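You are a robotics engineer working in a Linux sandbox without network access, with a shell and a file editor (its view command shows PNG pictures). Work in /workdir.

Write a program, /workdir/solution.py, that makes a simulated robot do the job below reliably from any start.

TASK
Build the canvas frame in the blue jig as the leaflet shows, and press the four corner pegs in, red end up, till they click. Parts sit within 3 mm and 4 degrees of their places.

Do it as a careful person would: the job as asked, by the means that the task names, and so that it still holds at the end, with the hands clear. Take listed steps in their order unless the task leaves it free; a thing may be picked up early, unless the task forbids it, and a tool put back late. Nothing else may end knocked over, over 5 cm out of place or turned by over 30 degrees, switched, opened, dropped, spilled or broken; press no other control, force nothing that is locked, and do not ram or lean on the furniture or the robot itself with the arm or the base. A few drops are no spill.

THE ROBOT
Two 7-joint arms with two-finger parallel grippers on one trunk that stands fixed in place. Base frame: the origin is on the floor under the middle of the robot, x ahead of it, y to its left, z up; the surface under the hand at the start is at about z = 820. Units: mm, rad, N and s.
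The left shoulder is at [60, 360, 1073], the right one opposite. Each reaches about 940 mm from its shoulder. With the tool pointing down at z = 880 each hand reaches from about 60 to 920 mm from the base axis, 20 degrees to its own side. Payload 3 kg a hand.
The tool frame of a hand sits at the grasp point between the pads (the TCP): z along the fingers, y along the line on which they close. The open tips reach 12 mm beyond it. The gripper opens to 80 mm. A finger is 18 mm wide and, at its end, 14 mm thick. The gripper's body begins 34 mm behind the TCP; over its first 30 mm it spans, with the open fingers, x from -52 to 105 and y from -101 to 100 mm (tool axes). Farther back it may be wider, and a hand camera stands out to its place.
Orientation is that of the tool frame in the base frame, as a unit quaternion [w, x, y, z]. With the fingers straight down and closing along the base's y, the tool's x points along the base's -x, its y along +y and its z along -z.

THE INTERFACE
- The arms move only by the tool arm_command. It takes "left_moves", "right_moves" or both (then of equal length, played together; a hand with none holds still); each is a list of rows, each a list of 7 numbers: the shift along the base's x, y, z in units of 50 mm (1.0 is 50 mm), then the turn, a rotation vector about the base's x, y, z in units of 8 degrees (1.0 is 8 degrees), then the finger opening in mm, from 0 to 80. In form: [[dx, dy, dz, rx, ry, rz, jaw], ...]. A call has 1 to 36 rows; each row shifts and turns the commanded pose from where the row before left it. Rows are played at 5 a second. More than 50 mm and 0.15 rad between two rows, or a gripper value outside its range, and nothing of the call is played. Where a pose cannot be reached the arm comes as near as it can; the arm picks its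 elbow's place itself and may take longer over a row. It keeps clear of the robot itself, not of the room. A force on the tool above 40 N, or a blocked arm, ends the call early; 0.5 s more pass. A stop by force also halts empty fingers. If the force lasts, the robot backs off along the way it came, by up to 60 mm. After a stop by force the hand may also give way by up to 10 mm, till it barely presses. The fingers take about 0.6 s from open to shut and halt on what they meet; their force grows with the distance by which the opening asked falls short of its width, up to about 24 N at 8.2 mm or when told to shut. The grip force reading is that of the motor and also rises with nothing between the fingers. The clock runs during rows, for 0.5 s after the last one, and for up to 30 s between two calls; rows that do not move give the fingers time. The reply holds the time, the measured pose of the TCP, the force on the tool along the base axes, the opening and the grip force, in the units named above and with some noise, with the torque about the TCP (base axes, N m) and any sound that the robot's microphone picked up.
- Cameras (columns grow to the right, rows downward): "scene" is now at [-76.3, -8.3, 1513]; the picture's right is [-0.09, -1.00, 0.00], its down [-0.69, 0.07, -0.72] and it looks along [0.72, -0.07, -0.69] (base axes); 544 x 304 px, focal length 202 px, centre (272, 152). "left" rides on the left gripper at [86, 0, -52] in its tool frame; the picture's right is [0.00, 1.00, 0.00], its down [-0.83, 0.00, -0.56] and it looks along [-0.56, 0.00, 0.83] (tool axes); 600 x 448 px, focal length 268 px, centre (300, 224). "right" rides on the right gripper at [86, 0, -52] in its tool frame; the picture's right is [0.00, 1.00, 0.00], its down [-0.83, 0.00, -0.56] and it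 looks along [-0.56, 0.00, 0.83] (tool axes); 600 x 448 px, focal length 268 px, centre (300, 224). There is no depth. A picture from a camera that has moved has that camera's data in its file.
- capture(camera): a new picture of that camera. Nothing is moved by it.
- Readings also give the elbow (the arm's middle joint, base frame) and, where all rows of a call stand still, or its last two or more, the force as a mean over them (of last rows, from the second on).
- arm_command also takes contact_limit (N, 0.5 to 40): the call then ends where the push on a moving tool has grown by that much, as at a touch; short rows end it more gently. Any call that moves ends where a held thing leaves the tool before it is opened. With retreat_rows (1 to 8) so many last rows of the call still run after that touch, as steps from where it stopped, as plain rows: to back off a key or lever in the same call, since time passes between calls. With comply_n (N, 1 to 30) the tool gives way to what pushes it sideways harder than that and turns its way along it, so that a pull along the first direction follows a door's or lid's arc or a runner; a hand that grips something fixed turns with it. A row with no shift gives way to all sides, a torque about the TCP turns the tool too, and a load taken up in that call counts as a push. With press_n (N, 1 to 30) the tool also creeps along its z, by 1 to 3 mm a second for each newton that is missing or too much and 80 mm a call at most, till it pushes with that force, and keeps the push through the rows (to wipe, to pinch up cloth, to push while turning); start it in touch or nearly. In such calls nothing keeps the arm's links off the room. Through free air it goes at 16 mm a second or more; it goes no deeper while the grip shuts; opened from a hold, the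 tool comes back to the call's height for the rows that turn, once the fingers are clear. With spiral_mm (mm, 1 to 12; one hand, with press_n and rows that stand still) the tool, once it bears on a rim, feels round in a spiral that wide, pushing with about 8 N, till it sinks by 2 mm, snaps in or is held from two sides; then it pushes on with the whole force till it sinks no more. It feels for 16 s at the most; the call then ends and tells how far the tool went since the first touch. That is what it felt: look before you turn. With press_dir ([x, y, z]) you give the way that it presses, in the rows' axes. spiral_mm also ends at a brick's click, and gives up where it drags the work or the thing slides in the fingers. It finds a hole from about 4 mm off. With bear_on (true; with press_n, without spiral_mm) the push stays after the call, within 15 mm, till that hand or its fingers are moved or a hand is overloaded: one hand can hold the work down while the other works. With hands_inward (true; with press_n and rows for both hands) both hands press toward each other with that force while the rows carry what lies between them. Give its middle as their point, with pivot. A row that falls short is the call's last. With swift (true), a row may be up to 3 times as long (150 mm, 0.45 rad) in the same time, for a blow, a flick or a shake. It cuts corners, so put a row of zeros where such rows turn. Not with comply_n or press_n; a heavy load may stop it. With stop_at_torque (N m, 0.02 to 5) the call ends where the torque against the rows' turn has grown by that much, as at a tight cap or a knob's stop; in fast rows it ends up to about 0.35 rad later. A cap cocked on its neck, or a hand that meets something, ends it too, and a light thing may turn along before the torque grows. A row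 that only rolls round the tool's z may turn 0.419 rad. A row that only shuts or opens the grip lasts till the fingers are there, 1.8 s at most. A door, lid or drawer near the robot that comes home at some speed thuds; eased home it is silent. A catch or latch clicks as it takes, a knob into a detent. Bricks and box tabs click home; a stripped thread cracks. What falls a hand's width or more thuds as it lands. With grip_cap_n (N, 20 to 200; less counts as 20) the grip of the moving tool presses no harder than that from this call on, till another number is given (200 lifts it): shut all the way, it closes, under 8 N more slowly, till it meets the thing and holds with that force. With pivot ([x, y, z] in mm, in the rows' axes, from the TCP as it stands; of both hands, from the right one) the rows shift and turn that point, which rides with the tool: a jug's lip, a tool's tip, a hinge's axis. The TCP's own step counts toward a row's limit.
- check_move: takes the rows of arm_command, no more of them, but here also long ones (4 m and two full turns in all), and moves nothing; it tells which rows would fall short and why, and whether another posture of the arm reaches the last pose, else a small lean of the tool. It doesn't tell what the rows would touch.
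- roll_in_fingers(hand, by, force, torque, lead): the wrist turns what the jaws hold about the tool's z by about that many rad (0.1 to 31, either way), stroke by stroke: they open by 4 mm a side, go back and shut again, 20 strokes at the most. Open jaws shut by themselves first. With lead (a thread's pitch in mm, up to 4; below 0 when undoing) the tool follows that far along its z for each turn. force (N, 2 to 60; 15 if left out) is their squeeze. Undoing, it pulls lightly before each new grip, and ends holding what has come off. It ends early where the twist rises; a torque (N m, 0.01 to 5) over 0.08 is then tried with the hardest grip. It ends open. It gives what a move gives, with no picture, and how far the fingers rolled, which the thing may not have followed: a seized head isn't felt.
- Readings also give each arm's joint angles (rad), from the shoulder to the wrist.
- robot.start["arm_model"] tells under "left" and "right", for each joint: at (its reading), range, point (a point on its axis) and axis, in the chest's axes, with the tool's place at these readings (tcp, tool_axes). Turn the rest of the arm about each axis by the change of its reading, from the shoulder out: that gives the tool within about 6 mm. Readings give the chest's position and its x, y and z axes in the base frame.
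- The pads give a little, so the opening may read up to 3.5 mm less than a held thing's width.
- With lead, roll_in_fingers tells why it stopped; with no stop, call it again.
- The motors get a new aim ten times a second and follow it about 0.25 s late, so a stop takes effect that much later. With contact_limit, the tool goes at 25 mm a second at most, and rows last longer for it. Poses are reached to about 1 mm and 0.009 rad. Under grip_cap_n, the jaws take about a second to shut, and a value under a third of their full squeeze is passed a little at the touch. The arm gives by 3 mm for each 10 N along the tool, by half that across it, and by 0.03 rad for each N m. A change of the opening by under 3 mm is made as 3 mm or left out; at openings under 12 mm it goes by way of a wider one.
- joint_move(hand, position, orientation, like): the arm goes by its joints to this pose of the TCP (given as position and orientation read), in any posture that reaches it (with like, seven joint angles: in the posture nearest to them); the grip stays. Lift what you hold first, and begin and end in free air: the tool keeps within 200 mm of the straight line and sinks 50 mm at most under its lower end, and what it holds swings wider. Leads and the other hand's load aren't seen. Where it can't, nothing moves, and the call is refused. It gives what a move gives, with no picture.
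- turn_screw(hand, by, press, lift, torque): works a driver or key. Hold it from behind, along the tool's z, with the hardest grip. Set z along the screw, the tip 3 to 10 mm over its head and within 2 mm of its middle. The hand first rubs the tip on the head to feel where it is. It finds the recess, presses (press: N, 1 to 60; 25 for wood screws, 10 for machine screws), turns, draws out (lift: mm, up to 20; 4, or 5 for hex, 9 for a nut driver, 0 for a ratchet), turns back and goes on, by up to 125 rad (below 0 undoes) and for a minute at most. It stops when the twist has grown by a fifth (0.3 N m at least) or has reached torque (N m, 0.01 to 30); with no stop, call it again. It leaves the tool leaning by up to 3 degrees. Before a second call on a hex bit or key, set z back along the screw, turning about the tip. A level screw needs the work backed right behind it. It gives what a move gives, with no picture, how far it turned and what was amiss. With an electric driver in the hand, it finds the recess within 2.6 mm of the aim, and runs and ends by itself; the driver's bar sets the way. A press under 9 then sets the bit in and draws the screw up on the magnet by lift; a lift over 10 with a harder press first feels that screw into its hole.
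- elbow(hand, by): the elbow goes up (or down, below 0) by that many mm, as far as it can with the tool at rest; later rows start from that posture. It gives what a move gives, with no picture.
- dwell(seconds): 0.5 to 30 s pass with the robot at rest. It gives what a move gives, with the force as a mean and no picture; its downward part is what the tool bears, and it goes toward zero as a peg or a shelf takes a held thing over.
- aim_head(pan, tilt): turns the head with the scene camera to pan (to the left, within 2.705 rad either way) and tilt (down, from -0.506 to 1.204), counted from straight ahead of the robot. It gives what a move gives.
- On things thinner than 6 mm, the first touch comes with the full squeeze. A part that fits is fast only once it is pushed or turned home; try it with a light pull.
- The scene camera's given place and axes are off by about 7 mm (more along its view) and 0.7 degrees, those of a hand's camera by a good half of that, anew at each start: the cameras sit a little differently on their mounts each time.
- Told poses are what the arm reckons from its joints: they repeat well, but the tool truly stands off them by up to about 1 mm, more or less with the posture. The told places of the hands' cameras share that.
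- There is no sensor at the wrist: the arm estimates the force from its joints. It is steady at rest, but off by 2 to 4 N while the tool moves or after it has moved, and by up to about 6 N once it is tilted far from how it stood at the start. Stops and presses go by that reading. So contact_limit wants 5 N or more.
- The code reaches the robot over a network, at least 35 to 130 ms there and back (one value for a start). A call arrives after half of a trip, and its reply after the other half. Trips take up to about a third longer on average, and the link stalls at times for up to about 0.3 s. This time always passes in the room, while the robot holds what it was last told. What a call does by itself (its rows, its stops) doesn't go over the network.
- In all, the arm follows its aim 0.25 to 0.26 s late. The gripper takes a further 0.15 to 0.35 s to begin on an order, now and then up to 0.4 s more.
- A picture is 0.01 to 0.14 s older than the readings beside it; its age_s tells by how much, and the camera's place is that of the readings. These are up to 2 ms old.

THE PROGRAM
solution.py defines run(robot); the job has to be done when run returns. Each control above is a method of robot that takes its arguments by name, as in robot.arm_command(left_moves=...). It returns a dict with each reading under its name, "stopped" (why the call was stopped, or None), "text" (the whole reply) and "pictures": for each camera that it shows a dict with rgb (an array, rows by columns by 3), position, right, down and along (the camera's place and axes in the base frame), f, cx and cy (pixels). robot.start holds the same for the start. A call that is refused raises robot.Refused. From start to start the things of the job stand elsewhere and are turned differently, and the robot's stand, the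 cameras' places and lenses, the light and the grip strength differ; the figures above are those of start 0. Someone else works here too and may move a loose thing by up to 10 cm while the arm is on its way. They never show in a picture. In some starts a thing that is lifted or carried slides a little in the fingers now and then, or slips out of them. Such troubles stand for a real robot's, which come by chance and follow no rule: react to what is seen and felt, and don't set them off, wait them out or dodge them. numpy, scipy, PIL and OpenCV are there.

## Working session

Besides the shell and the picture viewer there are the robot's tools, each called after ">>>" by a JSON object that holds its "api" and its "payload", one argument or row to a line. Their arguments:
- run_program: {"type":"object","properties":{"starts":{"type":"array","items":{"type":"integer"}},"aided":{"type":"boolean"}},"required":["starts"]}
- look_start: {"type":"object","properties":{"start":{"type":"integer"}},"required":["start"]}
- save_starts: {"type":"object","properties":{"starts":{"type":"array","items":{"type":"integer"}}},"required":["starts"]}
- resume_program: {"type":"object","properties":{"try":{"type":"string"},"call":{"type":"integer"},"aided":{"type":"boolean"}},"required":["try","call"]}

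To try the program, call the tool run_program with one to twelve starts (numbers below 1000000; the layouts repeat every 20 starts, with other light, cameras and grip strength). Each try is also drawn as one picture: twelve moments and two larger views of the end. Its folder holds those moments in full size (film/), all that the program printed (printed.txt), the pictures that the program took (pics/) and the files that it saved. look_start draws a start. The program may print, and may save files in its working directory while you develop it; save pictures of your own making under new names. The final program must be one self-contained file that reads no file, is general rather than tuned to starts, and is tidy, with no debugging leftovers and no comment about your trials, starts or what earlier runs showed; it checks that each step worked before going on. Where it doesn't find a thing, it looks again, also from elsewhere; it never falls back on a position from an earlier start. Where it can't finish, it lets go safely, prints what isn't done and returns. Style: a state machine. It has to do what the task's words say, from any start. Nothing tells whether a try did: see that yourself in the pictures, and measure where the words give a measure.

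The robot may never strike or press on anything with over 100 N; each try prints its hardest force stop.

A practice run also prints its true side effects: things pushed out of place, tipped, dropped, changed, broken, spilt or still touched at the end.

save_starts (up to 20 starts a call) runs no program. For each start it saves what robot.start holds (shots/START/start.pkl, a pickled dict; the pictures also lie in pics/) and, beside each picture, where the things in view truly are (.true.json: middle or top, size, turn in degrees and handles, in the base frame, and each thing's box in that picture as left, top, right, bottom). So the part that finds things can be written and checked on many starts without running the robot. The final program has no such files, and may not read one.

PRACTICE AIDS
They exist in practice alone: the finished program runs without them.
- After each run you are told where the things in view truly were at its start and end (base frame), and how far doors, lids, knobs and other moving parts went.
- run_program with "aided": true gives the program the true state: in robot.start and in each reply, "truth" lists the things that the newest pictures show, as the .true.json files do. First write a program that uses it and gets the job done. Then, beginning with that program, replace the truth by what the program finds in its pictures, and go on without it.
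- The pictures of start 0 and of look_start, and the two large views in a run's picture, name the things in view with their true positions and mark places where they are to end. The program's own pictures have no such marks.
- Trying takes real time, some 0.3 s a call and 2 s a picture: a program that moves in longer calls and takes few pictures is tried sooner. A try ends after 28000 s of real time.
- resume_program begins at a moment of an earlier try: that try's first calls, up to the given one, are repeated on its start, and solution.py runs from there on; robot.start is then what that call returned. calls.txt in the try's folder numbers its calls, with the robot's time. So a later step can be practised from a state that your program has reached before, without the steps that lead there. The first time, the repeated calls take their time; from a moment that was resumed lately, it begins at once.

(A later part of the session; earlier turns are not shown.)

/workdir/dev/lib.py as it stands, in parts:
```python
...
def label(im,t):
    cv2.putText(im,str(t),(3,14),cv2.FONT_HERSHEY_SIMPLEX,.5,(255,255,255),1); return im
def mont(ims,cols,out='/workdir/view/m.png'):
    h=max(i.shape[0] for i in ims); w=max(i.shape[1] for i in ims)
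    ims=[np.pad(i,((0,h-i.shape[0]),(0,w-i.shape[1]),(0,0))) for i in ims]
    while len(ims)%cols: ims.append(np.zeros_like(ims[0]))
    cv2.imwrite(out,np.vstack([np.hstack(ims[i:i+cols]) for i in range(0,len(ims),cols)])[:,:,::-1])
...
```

>>> {"api": "run_program", "payload": {
  "starts": [210,211,212,213,214,215,216,217,218,219]
}}

```text
start 210: the program ran to its end; ended at 509 s after 295 calls; force stops 0; side effects: none; picture: runs/032_start210/film.png
truly, at the start (base frame, mm): squaring jig middle [571.0, -50.0, 855.0], turned -90.0 degrees; long frame bar middle [493.0, 218.0, 855.0], turned -90.0 degrees; short frame bar middle [571.0, -240.0, 855.0], turned 0.0 degrees; long frame bar middle [568.0, 218.0, 855.0], turned -90.0 degrees; short frame bar middle [571.0, -390.0, 855.0], turned 0.0 degrees; cross brace middle [571.0, -315.0, 855.0], turned 0.0 degrees; corner peg middle [651.0, 295.0, 860.0], turned -90.0 degrees; corner peg middle [651.0, 243.0, 860.0], turned -90.0 degrees; corner peg middle [651.0, 191.0, 860.0], turned -90.0 degrees; corner peg middle [651.0, 139.0, 860.0], turned -90.0 degrees; sponge middle [523.0, -525.0, 838.0]; canvas frame leaflet middle [793.0, -149.0, 963.0], turned -88.0 degrees; filbert brush middle [898.0, 203.0, 964.0], turned 126.0 degrees; frame parts board middle [571.0, -50.0, 837.0], turned -90.0 degrees; rinsing jar middle [793.0, 135.0, 870.0], turned -90.0 degrees; round brush middle [888.0, 165.0, 934.0], turned -162.0 degrees
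truly, at the end (base frame, mm): squaring jig middle [571.0, -50.0, 855.0], turned -90.0 degrees; long frame bar middle [497.0, -50.0, 861.0], turned -90.0 degrees; short frame bar middle [570.0, 54.0, 861.0], turned 0.0 degrees; long frame bar middle [645.0, -50.0, 861.0], turned -90.0 degrees; short frame bar middle [571.0, -154.0, 861.0], turned 0.0 degrees; cross brace middle [571.0, -50.0, 861.0], turned 0.0 degrees; corner peg middle [644.0, 54.0, 866.0], turned -89.0 degrees; corner peg middle [645.0, -154.0, 866.0], turned -90.0 degrees; sponge middle [523.0, -525.0, 838.0]; paint tube middle [584.0, 442.0, 831.0], turned 91.0 degrees; paint rag middle [521.0, -648.0, 821.0], its own corners [[453.0, -574.0, 821.0], [449.0, -712.0, 821.0], [587.0, -720.0, 821.0], [590.0, -582.0, 821.0]], 100% lying open; muller middle [723.0, 335.0, 872.0], turned -90.0 degrees; hair dryer power switch middle [734.0, -627.0, 884.0], turned to -0.0 degrees (shut 0.0, open 50.0); studio bench spare tubes drawer middle [533.0, -528.0, 659.0], slid to 0.0 (shut 0.0, open 523.0); settled magenta bottle middle [743.0, 703.0, 885.0], turned -87.0 degrees; hair dryer middle [739.0, -685.0, 852.0], turned -90.0 degrees
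truly, parts that move: hair dryer power switch turns from 0 (shut) to 50 (open) degrees: -0 at the start, -0 to -0 on the way, -0 at the end; studio bench spare tubes drawer slides from 0 (shut) to 523 (open) mm: 0 at the start, 0 to 0 on the way, 0 at the end; studio bench pastels drawer slides from 0 (shut) to 523 (open) mm: 0 at the start, 0 to 0 on the way, 0 at the end; brush washer start button slides from 0 (shut) to 4 (open) mm: -0 at the start, -0 to -0 on the way, -0 at the end
The frame is built and pegged.

start 211: the program ran to its end; ended at 457 s after 281 calls; force stops 0; side effects: none; picture: runs/032_start211/film.png
truly, at the start (base frame, mm): squaring jig middle [571.0, -50.0, 855.0], turned -90.0 degrees; long frame bar middle [493.0, 218.0, 855.0], turned -90.0 degrees; short frame bar middle [571.0, -240.0, 855.0], turned 0.0 degrees; long frame bar middle [568.0, 218.0, 855.0], turned -90.0 degrees; short frame bar middle [571.0, -390.0, 855.0], turned 0.0 degrees; cross brace middle [571.0, -315.0, 855.0], turned 0.0 degrees; corner peg middle [651.0, 295.0, 860.0], turned -90.0 degrees; corner peg middle [651.0, 243.0, 860.0], turned -90.0 degrees; corner peg middle [651.0, 191.0, 860.0], turned -90.0 degrees; corner peg middle [651.0, 139.0, 860.0], turned -90.0 degrees; canvas frame leaflet middle [805.0, -211.0, 963.0], turned -91.0 degrees; frame parts board middle [571.0, -50.0, 837.0], turned -90.0 degrees; tube cap middle [488.0, 371.0, 841.0], turned 91.0 degrees; tube cap middle [536.0, 371.0, 841.0], turned 91.0 degrees; tube cap middle [584.0, 371.0, 841.0], turned 91.0 degrees; rinsing jar middle [793.0, 135.0, 870.0], turned -90.0 degrees
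truly, at the end (base frame, mm): squaring jig middle [571.0, -50.0, 855.0], turned -90.0 degrees; long frame bar middle [497.0, -50.0, 861.0], turned -90.0 degrees; short frame bar middle [570.0, 54.0, 861.0], turned 0.0 degrees; long frame bar middle [645.0, -50.0, 861.0], turned -90.0 degrees; short frame bar middle [570.0, -154.0, 861.0], turned 0.0 degrees; cross brace middle [571.0, -50.0, 861.0], turned 0.0 degrees; corner peg middle [645.0, 54.0, 866.0], turned -90.0 degrees; corner peg middle [645.0, -154.0, 866.0], turned -90.0 degrees; paint tube middle [488.0, 442.0, 831.0], turned 91.0 degrees; sponge middle [523.0, -525.0, 838.0]; paint tube middle [536.0, 442.0, 831.0], turned 91.0 degrees; paint tube middle [584.0, 442.0, 831.0], turned 91.0 degrees; paint rag middle [521.0, -648.0, 821.0], its own corners [[453.0, -574.0, 821.0], [449.0, -712.0, 821.0], [587.0, -720.0, 821.0], [590.0, -582.0, 821.0]], 100% lying open; paint dish middle [663.0, 575.0, 830.0], turned -90.0 degrees; muller middle [723.0, 335.0, 872.0], turned -90.0 degrees; hair dryer power switch middle [734.0, -627.0, 884.0], turned to -0.0 degrees (shut 0.0, open 50.0)
truly, parts that move: hair dryer power switch turns from 0 (shut) to 50 (open) degrees: -0 at the start, -0 to -0 on the way, -0 at the end; studio bench spare tubes drawer slides from 0 (shut) to 523 (open) mm: 0 at the start, 0 to 0 on the way, 0 at the end; brush washer start button slides from 0 (shut) to 4 (open) mm: -0 at the start, -0 to -0 on the way, -0 at the end
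The frame is built and pegged.

start 212: the program ran to its end; ended at 425 s after 269 calls; force stops 0; side effects: none; picture: runs/032_start212/film.png
truly, at the start (base frame, mm): squaring jig middle [671.0, 0.0, 855.0], turned -90.0 degrees; long frame bar middle [593.0, 268.0, 855.0], turned -90.0 degrees; short frame bar middle [671.0, -190.0, 855.0], turned 0.0 degrees; long frame bar middle [668.0, 268.0, 855.0], turned -90.0 degrees; short frame bar middle [671.0, -340.0, 855.0], turned 0.0 degrees; cross brace middle [671.0, -265.0, 855.0], turned 0.0 degrees; corner peg middle [751.0, 345.0, 860.0], turned -90.0 degrees; corner peg middle [751.0, 293.0, 860.0], turned -90.0 degrees; corner peg middle [751.0, 241.0, 860.0], turned -90.0 degrees; corner peg middle [751.0, 189.0, 860.0], turned -90.0 degrees; sponge middle [623.0, -475.0, 838.0]; tube cap middle [588.0, 421.0, 841.0], turned 91.0 degrees; frame parts board middle [671.0, 0.0, 837.0], turned -90.0 degrees; tube cap middle [636.0, 421.0, 841.0], turned 91.0 degrees; tube cap middle [684.0, 421.0, 841.0], turned 91.0 degrees; canvas frame leaflet middle [892.0, -90.0, 963.0], turned -91.0 degrees
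truly, at the end (base frame, mm): squaring jig middle [671.0, 0.0, 855.0], turned -90.0 degrees; long frame bar middle [597.0, 0.0, 861.0], turned -90.0 degrees; short frame bar middle [671.0, 104.0, 861.0], turned 0.0 degrees; long frame bar middle [745.0, 0.0, 861.0], turned -90.0 degrees; short frame bar middle [671.0, -104.0, 861.0], turned 0.0 degrees; cross brace middle [671.0, 0.0, 861.0], turned -1.0 degrees; corner peg middle [745.0, 104.0, 866.0], turned -89.0 degrees; corner peg middle [597.0, -104.0, 866.0], turned -90.0 degrees; corner peg middle [745.0, -104.0, 866.0], turned -90.0 degrees; tube cap middle [588.0, 421.0, 841.0], turned 91.0 degrees; paint tube middle [588.0, 492.0, 831.0], turned 91.0 degrees; sponge middle [623.0, -475.0, 838.0]; tube cap middle [636.0, 421.0, 841.0], turned 91.0 degrees; paint tube middle [636.0, 492.0, 831.0], turned 91.0 degrees; paint rag middle [621.0, -598.0, 821.0], its own corners [[553.0, -524.0, 821.0], [549.0, -662.0, 821.0], [687.0, -670.0, 821.0], [690.0, -532.0, 821.0]], 100% lying open; tube cap middle [684.0, 421.0, 841.0], turned 91.0 degrees
truly, parts that move: studio bench spare tubes drawer slides from 0 (shut) to 523 (open) mm: 0 at the start, 0 to 0 on the way, 0 at the end
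The frame is built and pegged.

start 213: the program ran to its end; ended at 409 s after 268 calls; force stops 0; side effects: none; picture: runs/032_start213/film.png
truly, at the start (base frame, mm): squaring jig middle [571.0, 50.0, 855.0], turned -90.0 degrees; long frame bar middle [493.0, 318.0, 855.0], turned -90.0 degrees; short frame bar middle [571.0, -140.0, 855.0], turned 0.0 degrees; long frame bar middle [568.0, 318.0, 855.0], turned -90.0 degrees; short frame bar middle [571.0, -290.0, 855.0], turned 0.0 degrees; cross brace middle [571.0, -215.0, 855.0], turned 0.0 degrees; corner peg middle [651.0, 395.0, 860.0], turned -90.0 degrees; corner peg middle [651.0, 343.0, 860.0], turned -90.0 degrees; corner peg middle [651.0, 291.0, 860.0], turned -90.0 degrees; corner peg middle [651.0, 239.0, 860.0], turned -90.0 degrees; canvas frame leaflet middle [780.0, -136.0, 963.0], turned -89.0 degrees; rinsing jar middle [793.0, 235.0, 870.0], turned -90.0 degrees; frame parts board middle [571.0, 50.0, 837.0], turned -90.0 degrees; tube cap middle [584.0, 471.0, 841.0], turned 91.0 degrees; tube cap middle [536.0, 471.0, 841.0], turned 91.0 degrees; muller middle [723.0, 435.0, 872.0], turned -90.0 degrees
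truly, at the end (base frame, mm): squaring jig middle [571.0, 50.0, 855.0], turned -90.0 degrees; long frame bar middle [497.0, 50.0, 861.0], turned -90.0 degrees; short frame bar middle [571.0, 154.0, 861.0], turned 0.0 degrees; long frame bar middle [645.0, 50.0, 861.0], turned -90.0 degrees; short frame bar middle [570.0, -54.0, 861.0], turned 0.0 degrees; cross brace middle [571.0, 50.0, 861.0], turned -1.0 degrees; corner peg middle [497.0, 154.0, 866.0], turned -90.0 degrees; corner peg middle [645.0, 153.0, 866.0], turned -90.0 degrees; corner peg middle [645.0, -55.0, 866.0], turned -90.0 degrees; tube cap middle [488.0, 471.0, 841.0], turned 91.0 degrees; tube cap middle [536.0, 471.0, 841.0], turned 91.0 degrees; paint tube middle [488.0, 542.0, 831.0], turned 91.0 degrees; sponge middle [523.0, -425.0, 838.0]; paint tube middle [536.0, 542.0, 831.0], turned 91.0 degrees; paint rag middle [521.0, -548.0, 821.0], its own corners [[453.0, -474.0, 821.0], [449.0, -612.0, 821.0], [587.0, -620.0, 821.0], [590.0, -482.0, 821.0]], 100% lying open; tube cap middle [584.0, 471.0, 841.0], turned 91.0 degrees
truly, parts that move: hair dryer power switch turns from 0 (shut) to 50 (open) degrees: -0 at the start, -0 to -0 on the way, -0 at the end; studio bench spare tubes drawer slides from 0 (shut) to 523 (open) mm: 0 at the start, 0 to 0 on the way, 0 at the end
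The frame is built and pegged.

start 214: the program ran to its end; ended at 450 s after 276 calls; force stops 0; side effects: none; picture: runs/032_start214/film.png
truly, at the start (base frame, mm): squaring jig middle [621.0, -150.0, 855.0], turned -90.0 degrees; long frame bar middle [543.0, 118.0, 855.0], turned -90.0 degrees; short frame bar middle [621.0, -340.0, 855.0], turned 0.0 degrees; long frame bar middle [618.0, 118.0, 855.0], turned -90.0 degrees; short frame bar middle [621.0, -490.0, 855.0], turned 0.0 degrees; cross brace middle [621.0, -415.0, 855.0], turned 0.0 degrees; corner peg middle [701.0, 195.0, 860.0], turned -90.0 degrees; corner peg middle [701.0, 143.0, 860.0], turned -90.0 degrees; corner peg middle [701.0, 91.0, 860.0], turned -90.0 degrees; corner peg middle [701.0, 39.0, 860.0], turned -90.0 degrees; tube cap middle [538.0, 271.0, 841.0], turned 91.0 degrees; tube cap middle [586.0, 271.0, 841.0], turned 91.0 degrees; tube cap middle [634.0, 271.0, 841.0], turned 91.0 degrees; paint tube middle [538.0, 342.0, 831.0], turned 91.0 degrees; paint tube middle [586.0, 342.0, 831.0], turned 91.0 degrees; frame parts board middle [621.0, -150.0, 837.0], turned -90.0 degrees
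truly, at the end (base frame, mm): squaring jig middle [621.0, -150.0, 855.0], turned -90.0 degrees; long frame bar middle [547.0, -150.0, 861.0], turned -90.0 degrees; short frame bar middle [621.0, -46.0, 861.0], turned 0.0 degrees; long frame bar middle [695.0, -150.0, 861.0], turned -90.0 degrees; short frame bar middle [621.0, -254.0, 861.0], turned 0.0 degrees; cross brace middle [620.0, -150.0, 861.0], turned 0.0 degrees; corner peg middle [547.0, -46.0, 866.0], turned -64.0 degrees; corner peg middle [695.0, -46.0, 866.0], turned -90.0 degrees; corner peg middle [547.0, -254.0, 866.0], turned -90.0 degrees; corner peg middle [695.0, -254.0, 866.0], turned -89.0 degrees; paint tube middle [538.0, 342.0, 831.0], turned 91.0 degrees; sponge middle [573.0, -625.0, 838.0]; paint tube middle [586.0, 342.0, 831.0], turned 91.0 degrees; paint tube middle [634.0, 342.0, 831.0], turned 91.0 degrees; paint dish middle [713.0, 475.0, 830.0], turned -90.0 degrees; paint rag middle [571.0, -748.0, 821.0], its own corners [[503.0, -674.0, 821.0], [499.0, -812.0, 821.0], [637.0, -820.0, 821.0], [640.0, -682.0, 821.0]], 100% lying open
truly, parts that move: studio bench spare tubes drawer slides from 0 (shut) to 523 (open) mm: 0 at the start, 0 to 0 on the way, 0 at the end; studio bench oil tubes drawer slides from 0 (shut) to 523 (open) mm: 0 at the start, 0 to 0 on the way, 0 at the end; hair dryer power switch turns from 0 (shut) to 50 (open) degrees: -0 at the start, -0 to -0 on the way, -0 at the end; brush washer start button slides from 0 (shut) to 4 (open) mm: -0 at the start, -0 to -0 on the way, -0 at the end
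The frame is built and pegged.

start 215: the program ran to its end; ended at 473 s after 293 calls; force stops 0; side effects: none; picture: runs/032_start215/film.png
truly, at the start (base frame, mm): squaring jig middle [671.0, 50.0, 855.0], turned -90.0 degrees; long frame bar middle [593.0, 318.0, 855.0], turned -90.0 degrees; short frame bar middle [671.0, -140.0, 855.0], turned 0.0 degrees; long frame bar middle [668.0, 318.0, 855.0], turned -90.0 degrees; short frame bar middle [671.0, -290.0, 855.0], turned 0.0 degrees; cross brace middle [671.0, -215.0, 855.0], turned 0.0 degrees; corner peg middle [751.0, 395.0, 860.0], turned -90.0 degrees; corner peg middle [751.0, 343.0, 860.0], turned -90.0 degrees; corner peg middle [751.0, 291.0, 860.0], turned -90.0 degrees; corner peg middle [751.0, 239.0, 860.0], turned -90.0 degrees; sponge middle [623.0, -425.0, 838.0]; canvas frame leaflet middle [887.0, -76.0, 963.0], turned -91.0 degrees; tube cap middle [588.0, 471.0, 841.0], turned 91.0 degrees; frame parts board middle [671.0, 50.0, 837.0], turned -90.0 degrees; tube cap middle [636.0, 471.0, 841.0], turned 91.0 degrees; paint rag middle [621.0, -548.0, 821.0], its own corners [[553.0, -474.0, 821.0], [549.0, -612.0, 821.0], [687.0, -620.0, 821.0], [690.0, -482.0, 821.0]], 100% lying open
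truly, at the end (base frame, mm): squaring jig middle [671.0, 50.0, 855.0], turned -90.0 degrees; long frame bar middle [597.0, 50.0, 861.0], turned -90.0 degrees; short frame bar middle [671.0, 154.0, 861.0], turned 0.0 degrees; long frame bar middle [745.0, 50.0, 861.0], turned -90.0 degrees; short frame bar middle [671.0, -54.0, 861.0], turned 0.0 degrees; cross brace middle [672.0, 50.0, 861.0], turned 0.0 degrees; corner peg middle [745.0, 154.0, 866.0], turned -89.0 degrees; corner peg middle [746.0, -54.0, 866.0], turned -89.0 degrees; paint tube middle [588.0, 542.0, 831.0], turned 91.0 degrees; sponge middle [623.0, -425.0, 838.0]; paint tube middle [636.0, 542.0, 831.0], turned 91.0 degrees; paint rag middle [621.0, -548.0, 821.0], its own corners [[553.0, -474.0, 821.0], [549.0, -612.0, 821.0], [687.0, -620.0, 821.0], [690.0, -482.0, 821.0]], 100% lying open; paint tube middle [684.0, 542.0, 831.0], turned 91.0 degrees; letter p block middle [334.0, 307.0, 750.0], turned 0.0 degrees; letter r block middle [334.0, 235.0, 750.0], turned 0.0 degrees; letter s block middle [334.0, 163.0, 750.0], turned 0.0 degrees
truly, parts that move: studio bench spare tubes drawer slides from 0 (shut) to 523 (open) mm: 0 at the start, 0 to 0 on the way, 0 at the end; hair dryer power switch turns from 0 (shut) to 50 (open) degrees: -0 at the start, -0 to -0 on the way, -0 at the end; medium bottle pump slides from 0 (shut) to 14 (open) mm: -0 at the start, -0 to -0 on the way, -0 at the end; brush washer start button slides from 0 (shut) to 4 (open) mm: -0 at the start, -0 to -0 on the way, -0 at the end
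The frame is built and pegged.

start 216: the program ran to its end; ended at 446 s after 279 calls; force stops 0; side effects: none; picture: runs/032_start216/film.png
truly, at the start (base frame, mm): squaring jig middle [571.0, -150.0, 855.0], turned -90.0 degrees; long frame bar middle [493.0, 118.0, 855.0], turned -90.0 degrees; short frame bar middle [571.0, -340.0, 855.0], turned 0.0 degrees; long frame bar middle [568.0, 118.0, 855.0], turned -90.0 degrees; short frame bar middle [571.0, -490.0, 855.0], turned 0.0 degrees; cross brace middle [571.0, -415.0, 855.0], turned 0.0 degrees; corner peg middle [651.0, 195.0, 860.0], turned -90.0 degrees; corner peg middle [651.0, 143.0, 860.0], turned -90.0 degrees; corner peg middle [651.0, 91.0, 860.0], turned -90.0 degrees; corner peg middle [651.0, 39.0, 860.0], turned -90.0 degrees; filbert brush middle [898.0, 103.0, 964.0], turned 126.0 degrees; round brush middle [888.0, 65.0, 934.0], turned -162.0 degrees; medium bottle pump middle [910.0, 235.0, 983.0], slid to -0.0 (shut 0.0, open 14.0); glaze cup middle [793.0, 145.0, 863.0], turned -90.0 degrees; bristle brush middle [938.0, 102.0, 954.0], turned 54.0 degrees; rinsing jar middle [793.0, 35.0, 870.0], turned -90.0 degrees
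truly, at the end (base frame, mm): squaring jig middle [571.0, -150.0, 855.0], turned -90.0 degrees; long frame bar middle [497.0, -149.0, 861.0], turned -90.0 degrees; short frame bar middle [571.0, -46.0, 861.0], turned 0.0 degrees; long frame bar middle [645.0, -150.0, 861.0], turned -90.0 degrees; short frame bar middle [571.0, -254.0, 861.0], turned 0.0 degrees; cross brace middle [571.0, -150.0, 861.0], turned 0.0 degrees; corner peg middle [645.0, -46.0, 866.0], turned -90.0 degrees; corner peg middle [497.0, -253.0, 866.0], turned -90.0 degrees; corner peg middle [645.0, -254.0, 866.0], turned -90.0 degrees; paint tube middle [488.0, 342.0, 831.0], turned 91.0 degrees; paint tube middle [536.0, 342.0, 831.0], turned 91.0 degrees; sponge middle [523.0, -625.0, 838.0]; paint tube middle [584.0, 342.0, 831.0], turned 91.0 degrees; paint dish middle [663.0, 475.0, 830.0], turned -90.0 degrees; bottle cap middle [743.0, 603.0, 963.0], turned -87.0 degrees; paint rag middle [521.0, -748.0, 821.0], its own corners [[453.0, -674.0, 821.0], [449.0, -812.0, 821.0], [587.0, -820.0, 821.0], [590.0, -682.0, 821.0]], 100% lying open
truly, parts that move: medium bottle pump slides from 0 (shut) to 14 (open) mm: -0 at the start, -0 to -0 on the way, -0 at the end; studio bench spare tubes drawer slides from 0 (shut) to 523 (open) mm: 0 at the start, 0 to 0 on the way, 0 at the end; hair dryer power switch turns from 0 (shut) to 50 (open) degrees: -0 at the start, -0 to -0 on the way, -0 at the end; studio bench oil tubes drawer slides from 0 (shut) to 523 (open) mm: 0 at the start, 0 to 0 on the way, 0 at the end; brush washer start button slides from 0 (shut) to 4 (open) mm: -0 at the start, -0 to -0 on the way, -0 at the end
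The frame is built and pegged.

start 217: the program ran to its end; ended at 430 s after 268 calls; force stops 0; side effects: none; picture: runs/032_start217/film.png
truly, at the start (base frame, mm): squaring jig middle [571.0, -50.0, 855.0], turned -90.0 degrees; long frame bar middle [493.0, 218.0, 855.0], turned -90.0 degrees; short frame bar middle [571.0, -240.0, 855.0], turned 0.0 degrees; long frame bar middle [568.0, 218.0, 855.0], turned -90.0 degrees; short frame bar middle [571.0, -390.0, 855.0], turned 0.0 degrees; cross brace middle [571.0, -315.0, 855.0], turned 0.0 degrees; corner peg middle [651.0, 295.0, 860.0], turned -90.0 degrees; corner peg middle [651.0, 243.0, 860.0], turned -90.0 degrees; corner peg middle [651.0, 191.0, 860.0], turned -90.0 degrees; corner peg middle [651.0, 139.0, 860.0], turned -90.0 degrees; tube cap middle [488.0, 371.0, 841.0], turned 91.0 degrees; sponge middle [523.0, -525.0, 838.0]; tube cap middle [536.0, 371.0, 841.0], turned 91.0 degrees; canvas frame leaflet middle [779.0, -139.0, 963.0], turned -92.0 degrees; tube cap middle [584.0, 371.0, 841.0], turned 91.0 degrees; paint tube middle [488.0, 442.0, 831.0], turned 91.0 degrees
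truly, at the end (base frame, mm): squaring jig middle [571.0, -50.0, 855.0], turned -90.0 degrees; long frame bar middle [497.0, -50.0, 861.0], turned -90.0 degrees; short frame bar middle [570.0, 54.0, 861.0], turned 0.0 degrees; long frame bar middle [645.0, -50.0, 861.0], turned -90.0 degrees; short frame bar middle [571.0, -154.0, 861.0], turned 0.0 degrees; cross brace middle [571.0, -50.0, 861.0], turned 0.0 degrees; corner peg middle [645.0, 54.0, 866.0], turned -89.0 degrees; corner peg middle [645.0, -154.0, 866.0], turned -90.0 degrees; paint tube middle [488.0, 442.0, 831.0], turned 91.0 degrees; sponge middle [523.0, -525.0, 838.0]; paint tube middle [536.0, 442.0, 831.0], turned 91.0 degrees; paint tube middle [584.0, 442.0, 831.0], turned 91.0 degrees; paint rag middle [521.0, -648.0, 821.0], its own corners [[453.0, -574.0, 821.0], [449.0, -712.0, 821.0], [587.0, -720.0, 821.0], [590.0, -582.0, 821.0]], 100% lying open; paint dish middle [663.0, 575.0, 830.0], turned -90.0 degrees; muller middle [723.0, 335.0, 872.0], turned -90.0 degrees; hair dryer power switch middle [734.0, -627.0, 884.0], turned to -0.0 degrees (shut 0.0, open 50.0)
truly, parts that move: hair dryer power switch turns from 0 (shut) to 50 (open) degrees: -0 at the start, -0 to -0 on the way, -0 at the end; studio bench spare tubes drawer slides from 0 (shut) to 523 (open) mm: 0 at the start, 0 to 0 on the way, 0 at the end; medium bottle pump slides from 0 (shut) to 14 (open) mm: -0 at the start, -0 to -0 on the way, -0 at the end; brush washer start button slides from 0 (shut) to 4 (open) mm: -0 at the start, -0 to -0 on the way, -0 at the end
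The frame is built and pegged.

start 218: the program ran to its end; ended at 429 s after 271 calls; force stops 0; side effects: none; picture: runs/032_start218/film.png
truly, at the start (base frame, mm): squaring jig middle [671.0, 0.0, 855.0], turned -90.0 degrees; long frame bar middle [593.0, 268.0, 855.0], turned -90.0 degrees; short frame bar middle [671.0, -190.0, 855.0], turned 0.0 degrees; long frame bar middle [668.0, 268.0, 855.0], turned -90.0 degrees; short frame bar middle [671.0, -340.0, 855.0], turned 0.0 degrees; cross brace middle [671.0, -265.0, 855.0], turned 0.0 degrees; corner peg middle [751.0, 345.0, 860.0], turned -90.0 degrees; corner peg middle [751.0, 293.0, 860.0], turned -90.0 degrees; corner peg middle [751.0, 241.0, 860.0], turned -90.0 degrees; corner peg middle [751.0, 189.0, 860.0], turned -90.0 degrees; tube cap middle [588.0, 421.0, 841.0], turned 91.0 degrees; tube cap middle [636.0, 421.0, 841.0], turned 91.0 degrees; frame parts board middle [671.0, 0.0, 837.0], turned -90.0 degrees; canvas frame leaflet middle [905.0, -152.0, 963.0], turned -91.0 degrees; tube cap middle [684.0, 421.0, 841.0], turned 91.0 degrees; paint tube middle [588.0, 492.0, 831.0], turned 91.0 degrees
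truly, at the end (base frame, mm): squaring jig middle [671.0, 0.0, 855.0], turned -90.0 degrees; long frame bar middle [597.0, -1.0, 861.0], turned -90.0 degrees; short frame bar middle [670.0, 104.0, 861.0], turned 0.0 degrees; long frame bar middle [745.0, 0.0, 861.0], turned -90.0 degrees; short frame bar middle [671.0, -104.0, 861.0], turned 0.0 degrees; cross brace middle [671.0, 0.0, 861.0], turned 0.0 degrees; corner peg middle [745.0, 104.0, 866.0], turned -89.0 degrees; corner peg middle [597.0, -105.0, 866.0], turned -89.0 degrees; corner peg middle [745.0, -104.0, 866.0], turned -90.0 degrees; tube cap middle [588.0, 421.0, 841.0], turned 91.0 degrees; paint tube middle [588.0, 492.0, 831.0], turned 91.0 degrees; sponge middle [623.0, -475.0, 838.0]; tube cap middle [636.0, 421.0, 841.0], turned 91.0 degrees; paint tube middle [636.0, 492.0, 831.0], turned 91.0 degrees; paint rag middle [621.0, -598.0, 821.0], its own corners [[553.0, -524.0, 821.0], [549.0, -662.0, 821.0], [687.0, -670.0, 821.0], [690.0, -532.0, 821.0]], 100% lying open; tube cap middle [684.0, 421.0, 841.0], turned 91.0 degrees
truly, parts that move: studio bench spare tubes drawer slides from 0 (shut) to 523 (open) mm: 0 at the start, 0 to 0 on the way, 0 at the end
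The frame is built and pegged.

start 219: the program ran to its end; ended at 467 s after 300 calls; force stops 0; side effects: none; picture: runs/032_start219/film.png
truly, at the start (base frame, mm): squaring jig middle [571.0, 50.0, 855.0], turned -90.0 degrees; long frame bar middle [493.0, 318.0, 855.0], turned -90.0 degrees; short frame bar middle [571.0, -140.0, 855.0], turned 0.0 degrees; long frame bar middle [568.0, 318.0, 855.0], turned -90.0 degrees; short frame bar middle [571.0, -290.0, 855.0], turned 0.0 degrees; cross brace middle [571.0, -215.0, 855.0], turned 0.0 degrees; corner peg middle [651.0, 395.0, 860.0], turned -90.0 degrees; corner peg middle [651.0, 343.0, 860.0], turned -90.0 degrees; corner peg middle [651.0, 291.0, 860.0], turned -90.0 degrees; corner peg middle [651.0, 239.0, 860.0], turned -90.0 degrees; canvas frame leaflet middle [803.0, -106.0, 963.0], turned -90.0 degrees; tube cap middle [488.0, 471.0, 841.0], turned 91.0 degrees; tube cap middle [536.0, 471.0, 841.0], turned 91.0 degrees; tube cap middle [584.0, 471.0, 841.0], turned 91.0 degrees; frame parts board middle [571.0, 50.0, 837.0], turned -90.0 degrees; paint tube middle [488.0, 542.0, 831.0], turned 91.0 degrees
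truly, at the end (base frame, mm): squaring jig middle [571.0, 50.0, 855.0], turned -90.0 degrees; long frame bar middle [497.0, 50.0, 861.0], turned -90.0 degrees; short frame bar middle [570.0, 154.0, 861.0], turned 0.0 degrees; long frame bar middle [645.0, 50.0, 861.0], turned -90.0 degrees; short frame bar middle [571.0, -54.0, 861.0], turned 0.0 degrees; cross brace middle [571.0, 50.0, 861.0], turned 0.0 degrees; corner peg middle [645.0, 153.0, 866.0], turned -103.0 degrees; corner peg middle [645.0, -55.0, 866.0], turned -90.0 degrees; paint tube middle [488.0, 542.0, 831.0], turned 91.0 degrees; sponge middle [523.0, -425.0, 838.0]; paint tube middle [536.0, 542.0, 831.0], turned 91.0 degrees; paint rag middle [521.0, -548.0, 821.0], its own corners [[453.0, -474.0, 821.0], [449.0, -612.0, 821.0], [587.0, -620.0, 821.0], [590.0, -482.0, 821.0]], 100% lying open; paint tube middle [584.0, 542.0, 831.0], turned 91.0 degrees; hair dryer power switch middle [734.0, -527.0, 884.0], turned to -0.0 degrees (shut 0.0, open 50.0); muller middle [723.0, 435.0, 872.0], turned -90.0 degrees; paint dish middle [663.0, 675.0, 830.0], turned -90.0 degrees
truly, parts that move: hair dryer power switch turns from 0 (shut) to 50 (open) degrees: -0 at the start, -0 to -0 on the way, -0 at the end; studio bench spare tubes drawer slides from 0 (shut) to 523 (open) mm: 0 at the start, 0 to 0 on the way, 0 at the end; medium bottle pump slides from 0 (shut) to 14 (open) mm: -0 at the start, -0 to -0 on the way, -0 at the end; brush washer start button slides from 0 (shut) to 4 (open) mm: -0 at the start, -0 to -0 on the way, -0 at the end
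The frame is built and pegged.
```

```bash
cd /workdir; for d in runs/032_*; do echo "$d dwell(slip) calls: $(grep dwell $d/calls.txt | awk '{printf "#%s@%ss ", $1, $2}') printed: $(cat $d/printed.txt | tr '\n' ' ')"; done; cd dev; cat > k4.py <<'E'
from lib import *
import json
from PIL import Image
ims=[]
for d in sorted(glob.glob(f'/workdir/runs/{sys.argv[1]}_*')):
    fs=sorted(glob.glob(d+'/pics/*.png'),key=lambda f:int(os.path.basename(f).split('_')[0]))
    fs=[f for f in fs if 'scene' not in f]
    im=np.array(Image.open(fs[-2]).convert('RGB'))[::-1,::-1]
    im=(255*(im/255.)**.8).astype(np.uint8)
    ims.append(label(np.ascontiguousarray(im[90:370,40:560]),d.split('_')[-1]))
mont(ims,3)
E
python3 k4.py 032; cat ../runs/032_start210/pics/$(ls ../runs/032_start210/pics | grep json | tail -1)
```

```text
runs/032_start210 dwell(slip) calls: #89@145.8s  printed: The frame is built and pegged. 
runs/032_start211 dwell(slip) calls:  printed: The frame is built and pegged. 
runs/032_start212 dwell(slip) calls:  printed: The frame is built and pegged. 
runs/032_start213 dwell(slip) calls:  printed: The frame is built and pegged. 
runs/032_start214 dwell(slip) calls:  printed: The frame is built and pegged. 
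runs/032_start215 dwell(slip) calls:  printed: The frame is built and pegged. 
runs/032_start216 dwell(slip) calls:  printed: The frame is built and pegged. 
runs/032_start217 dwell(slip) calls:  printed: The frame is built and pegged. 
runs/032_start218 dwell(slip) calls:  printed: The frame is built and pegged. 
runs/032_start219 dwell(slip) calls: #124@190.6s #225@357.1s  printed: The frame is built and pegged. 
{"position": [524.4, -50.5, 1023.1], "right": [-0.0034, 1.0, -0.0014], "down": [0.829, 0.0035, 0.5593], "along": [0.5593, 0.0007, -0.829], "f": 268.1, "cx": 300.0, "cy": 224.0, "age_s": 0.104}
```

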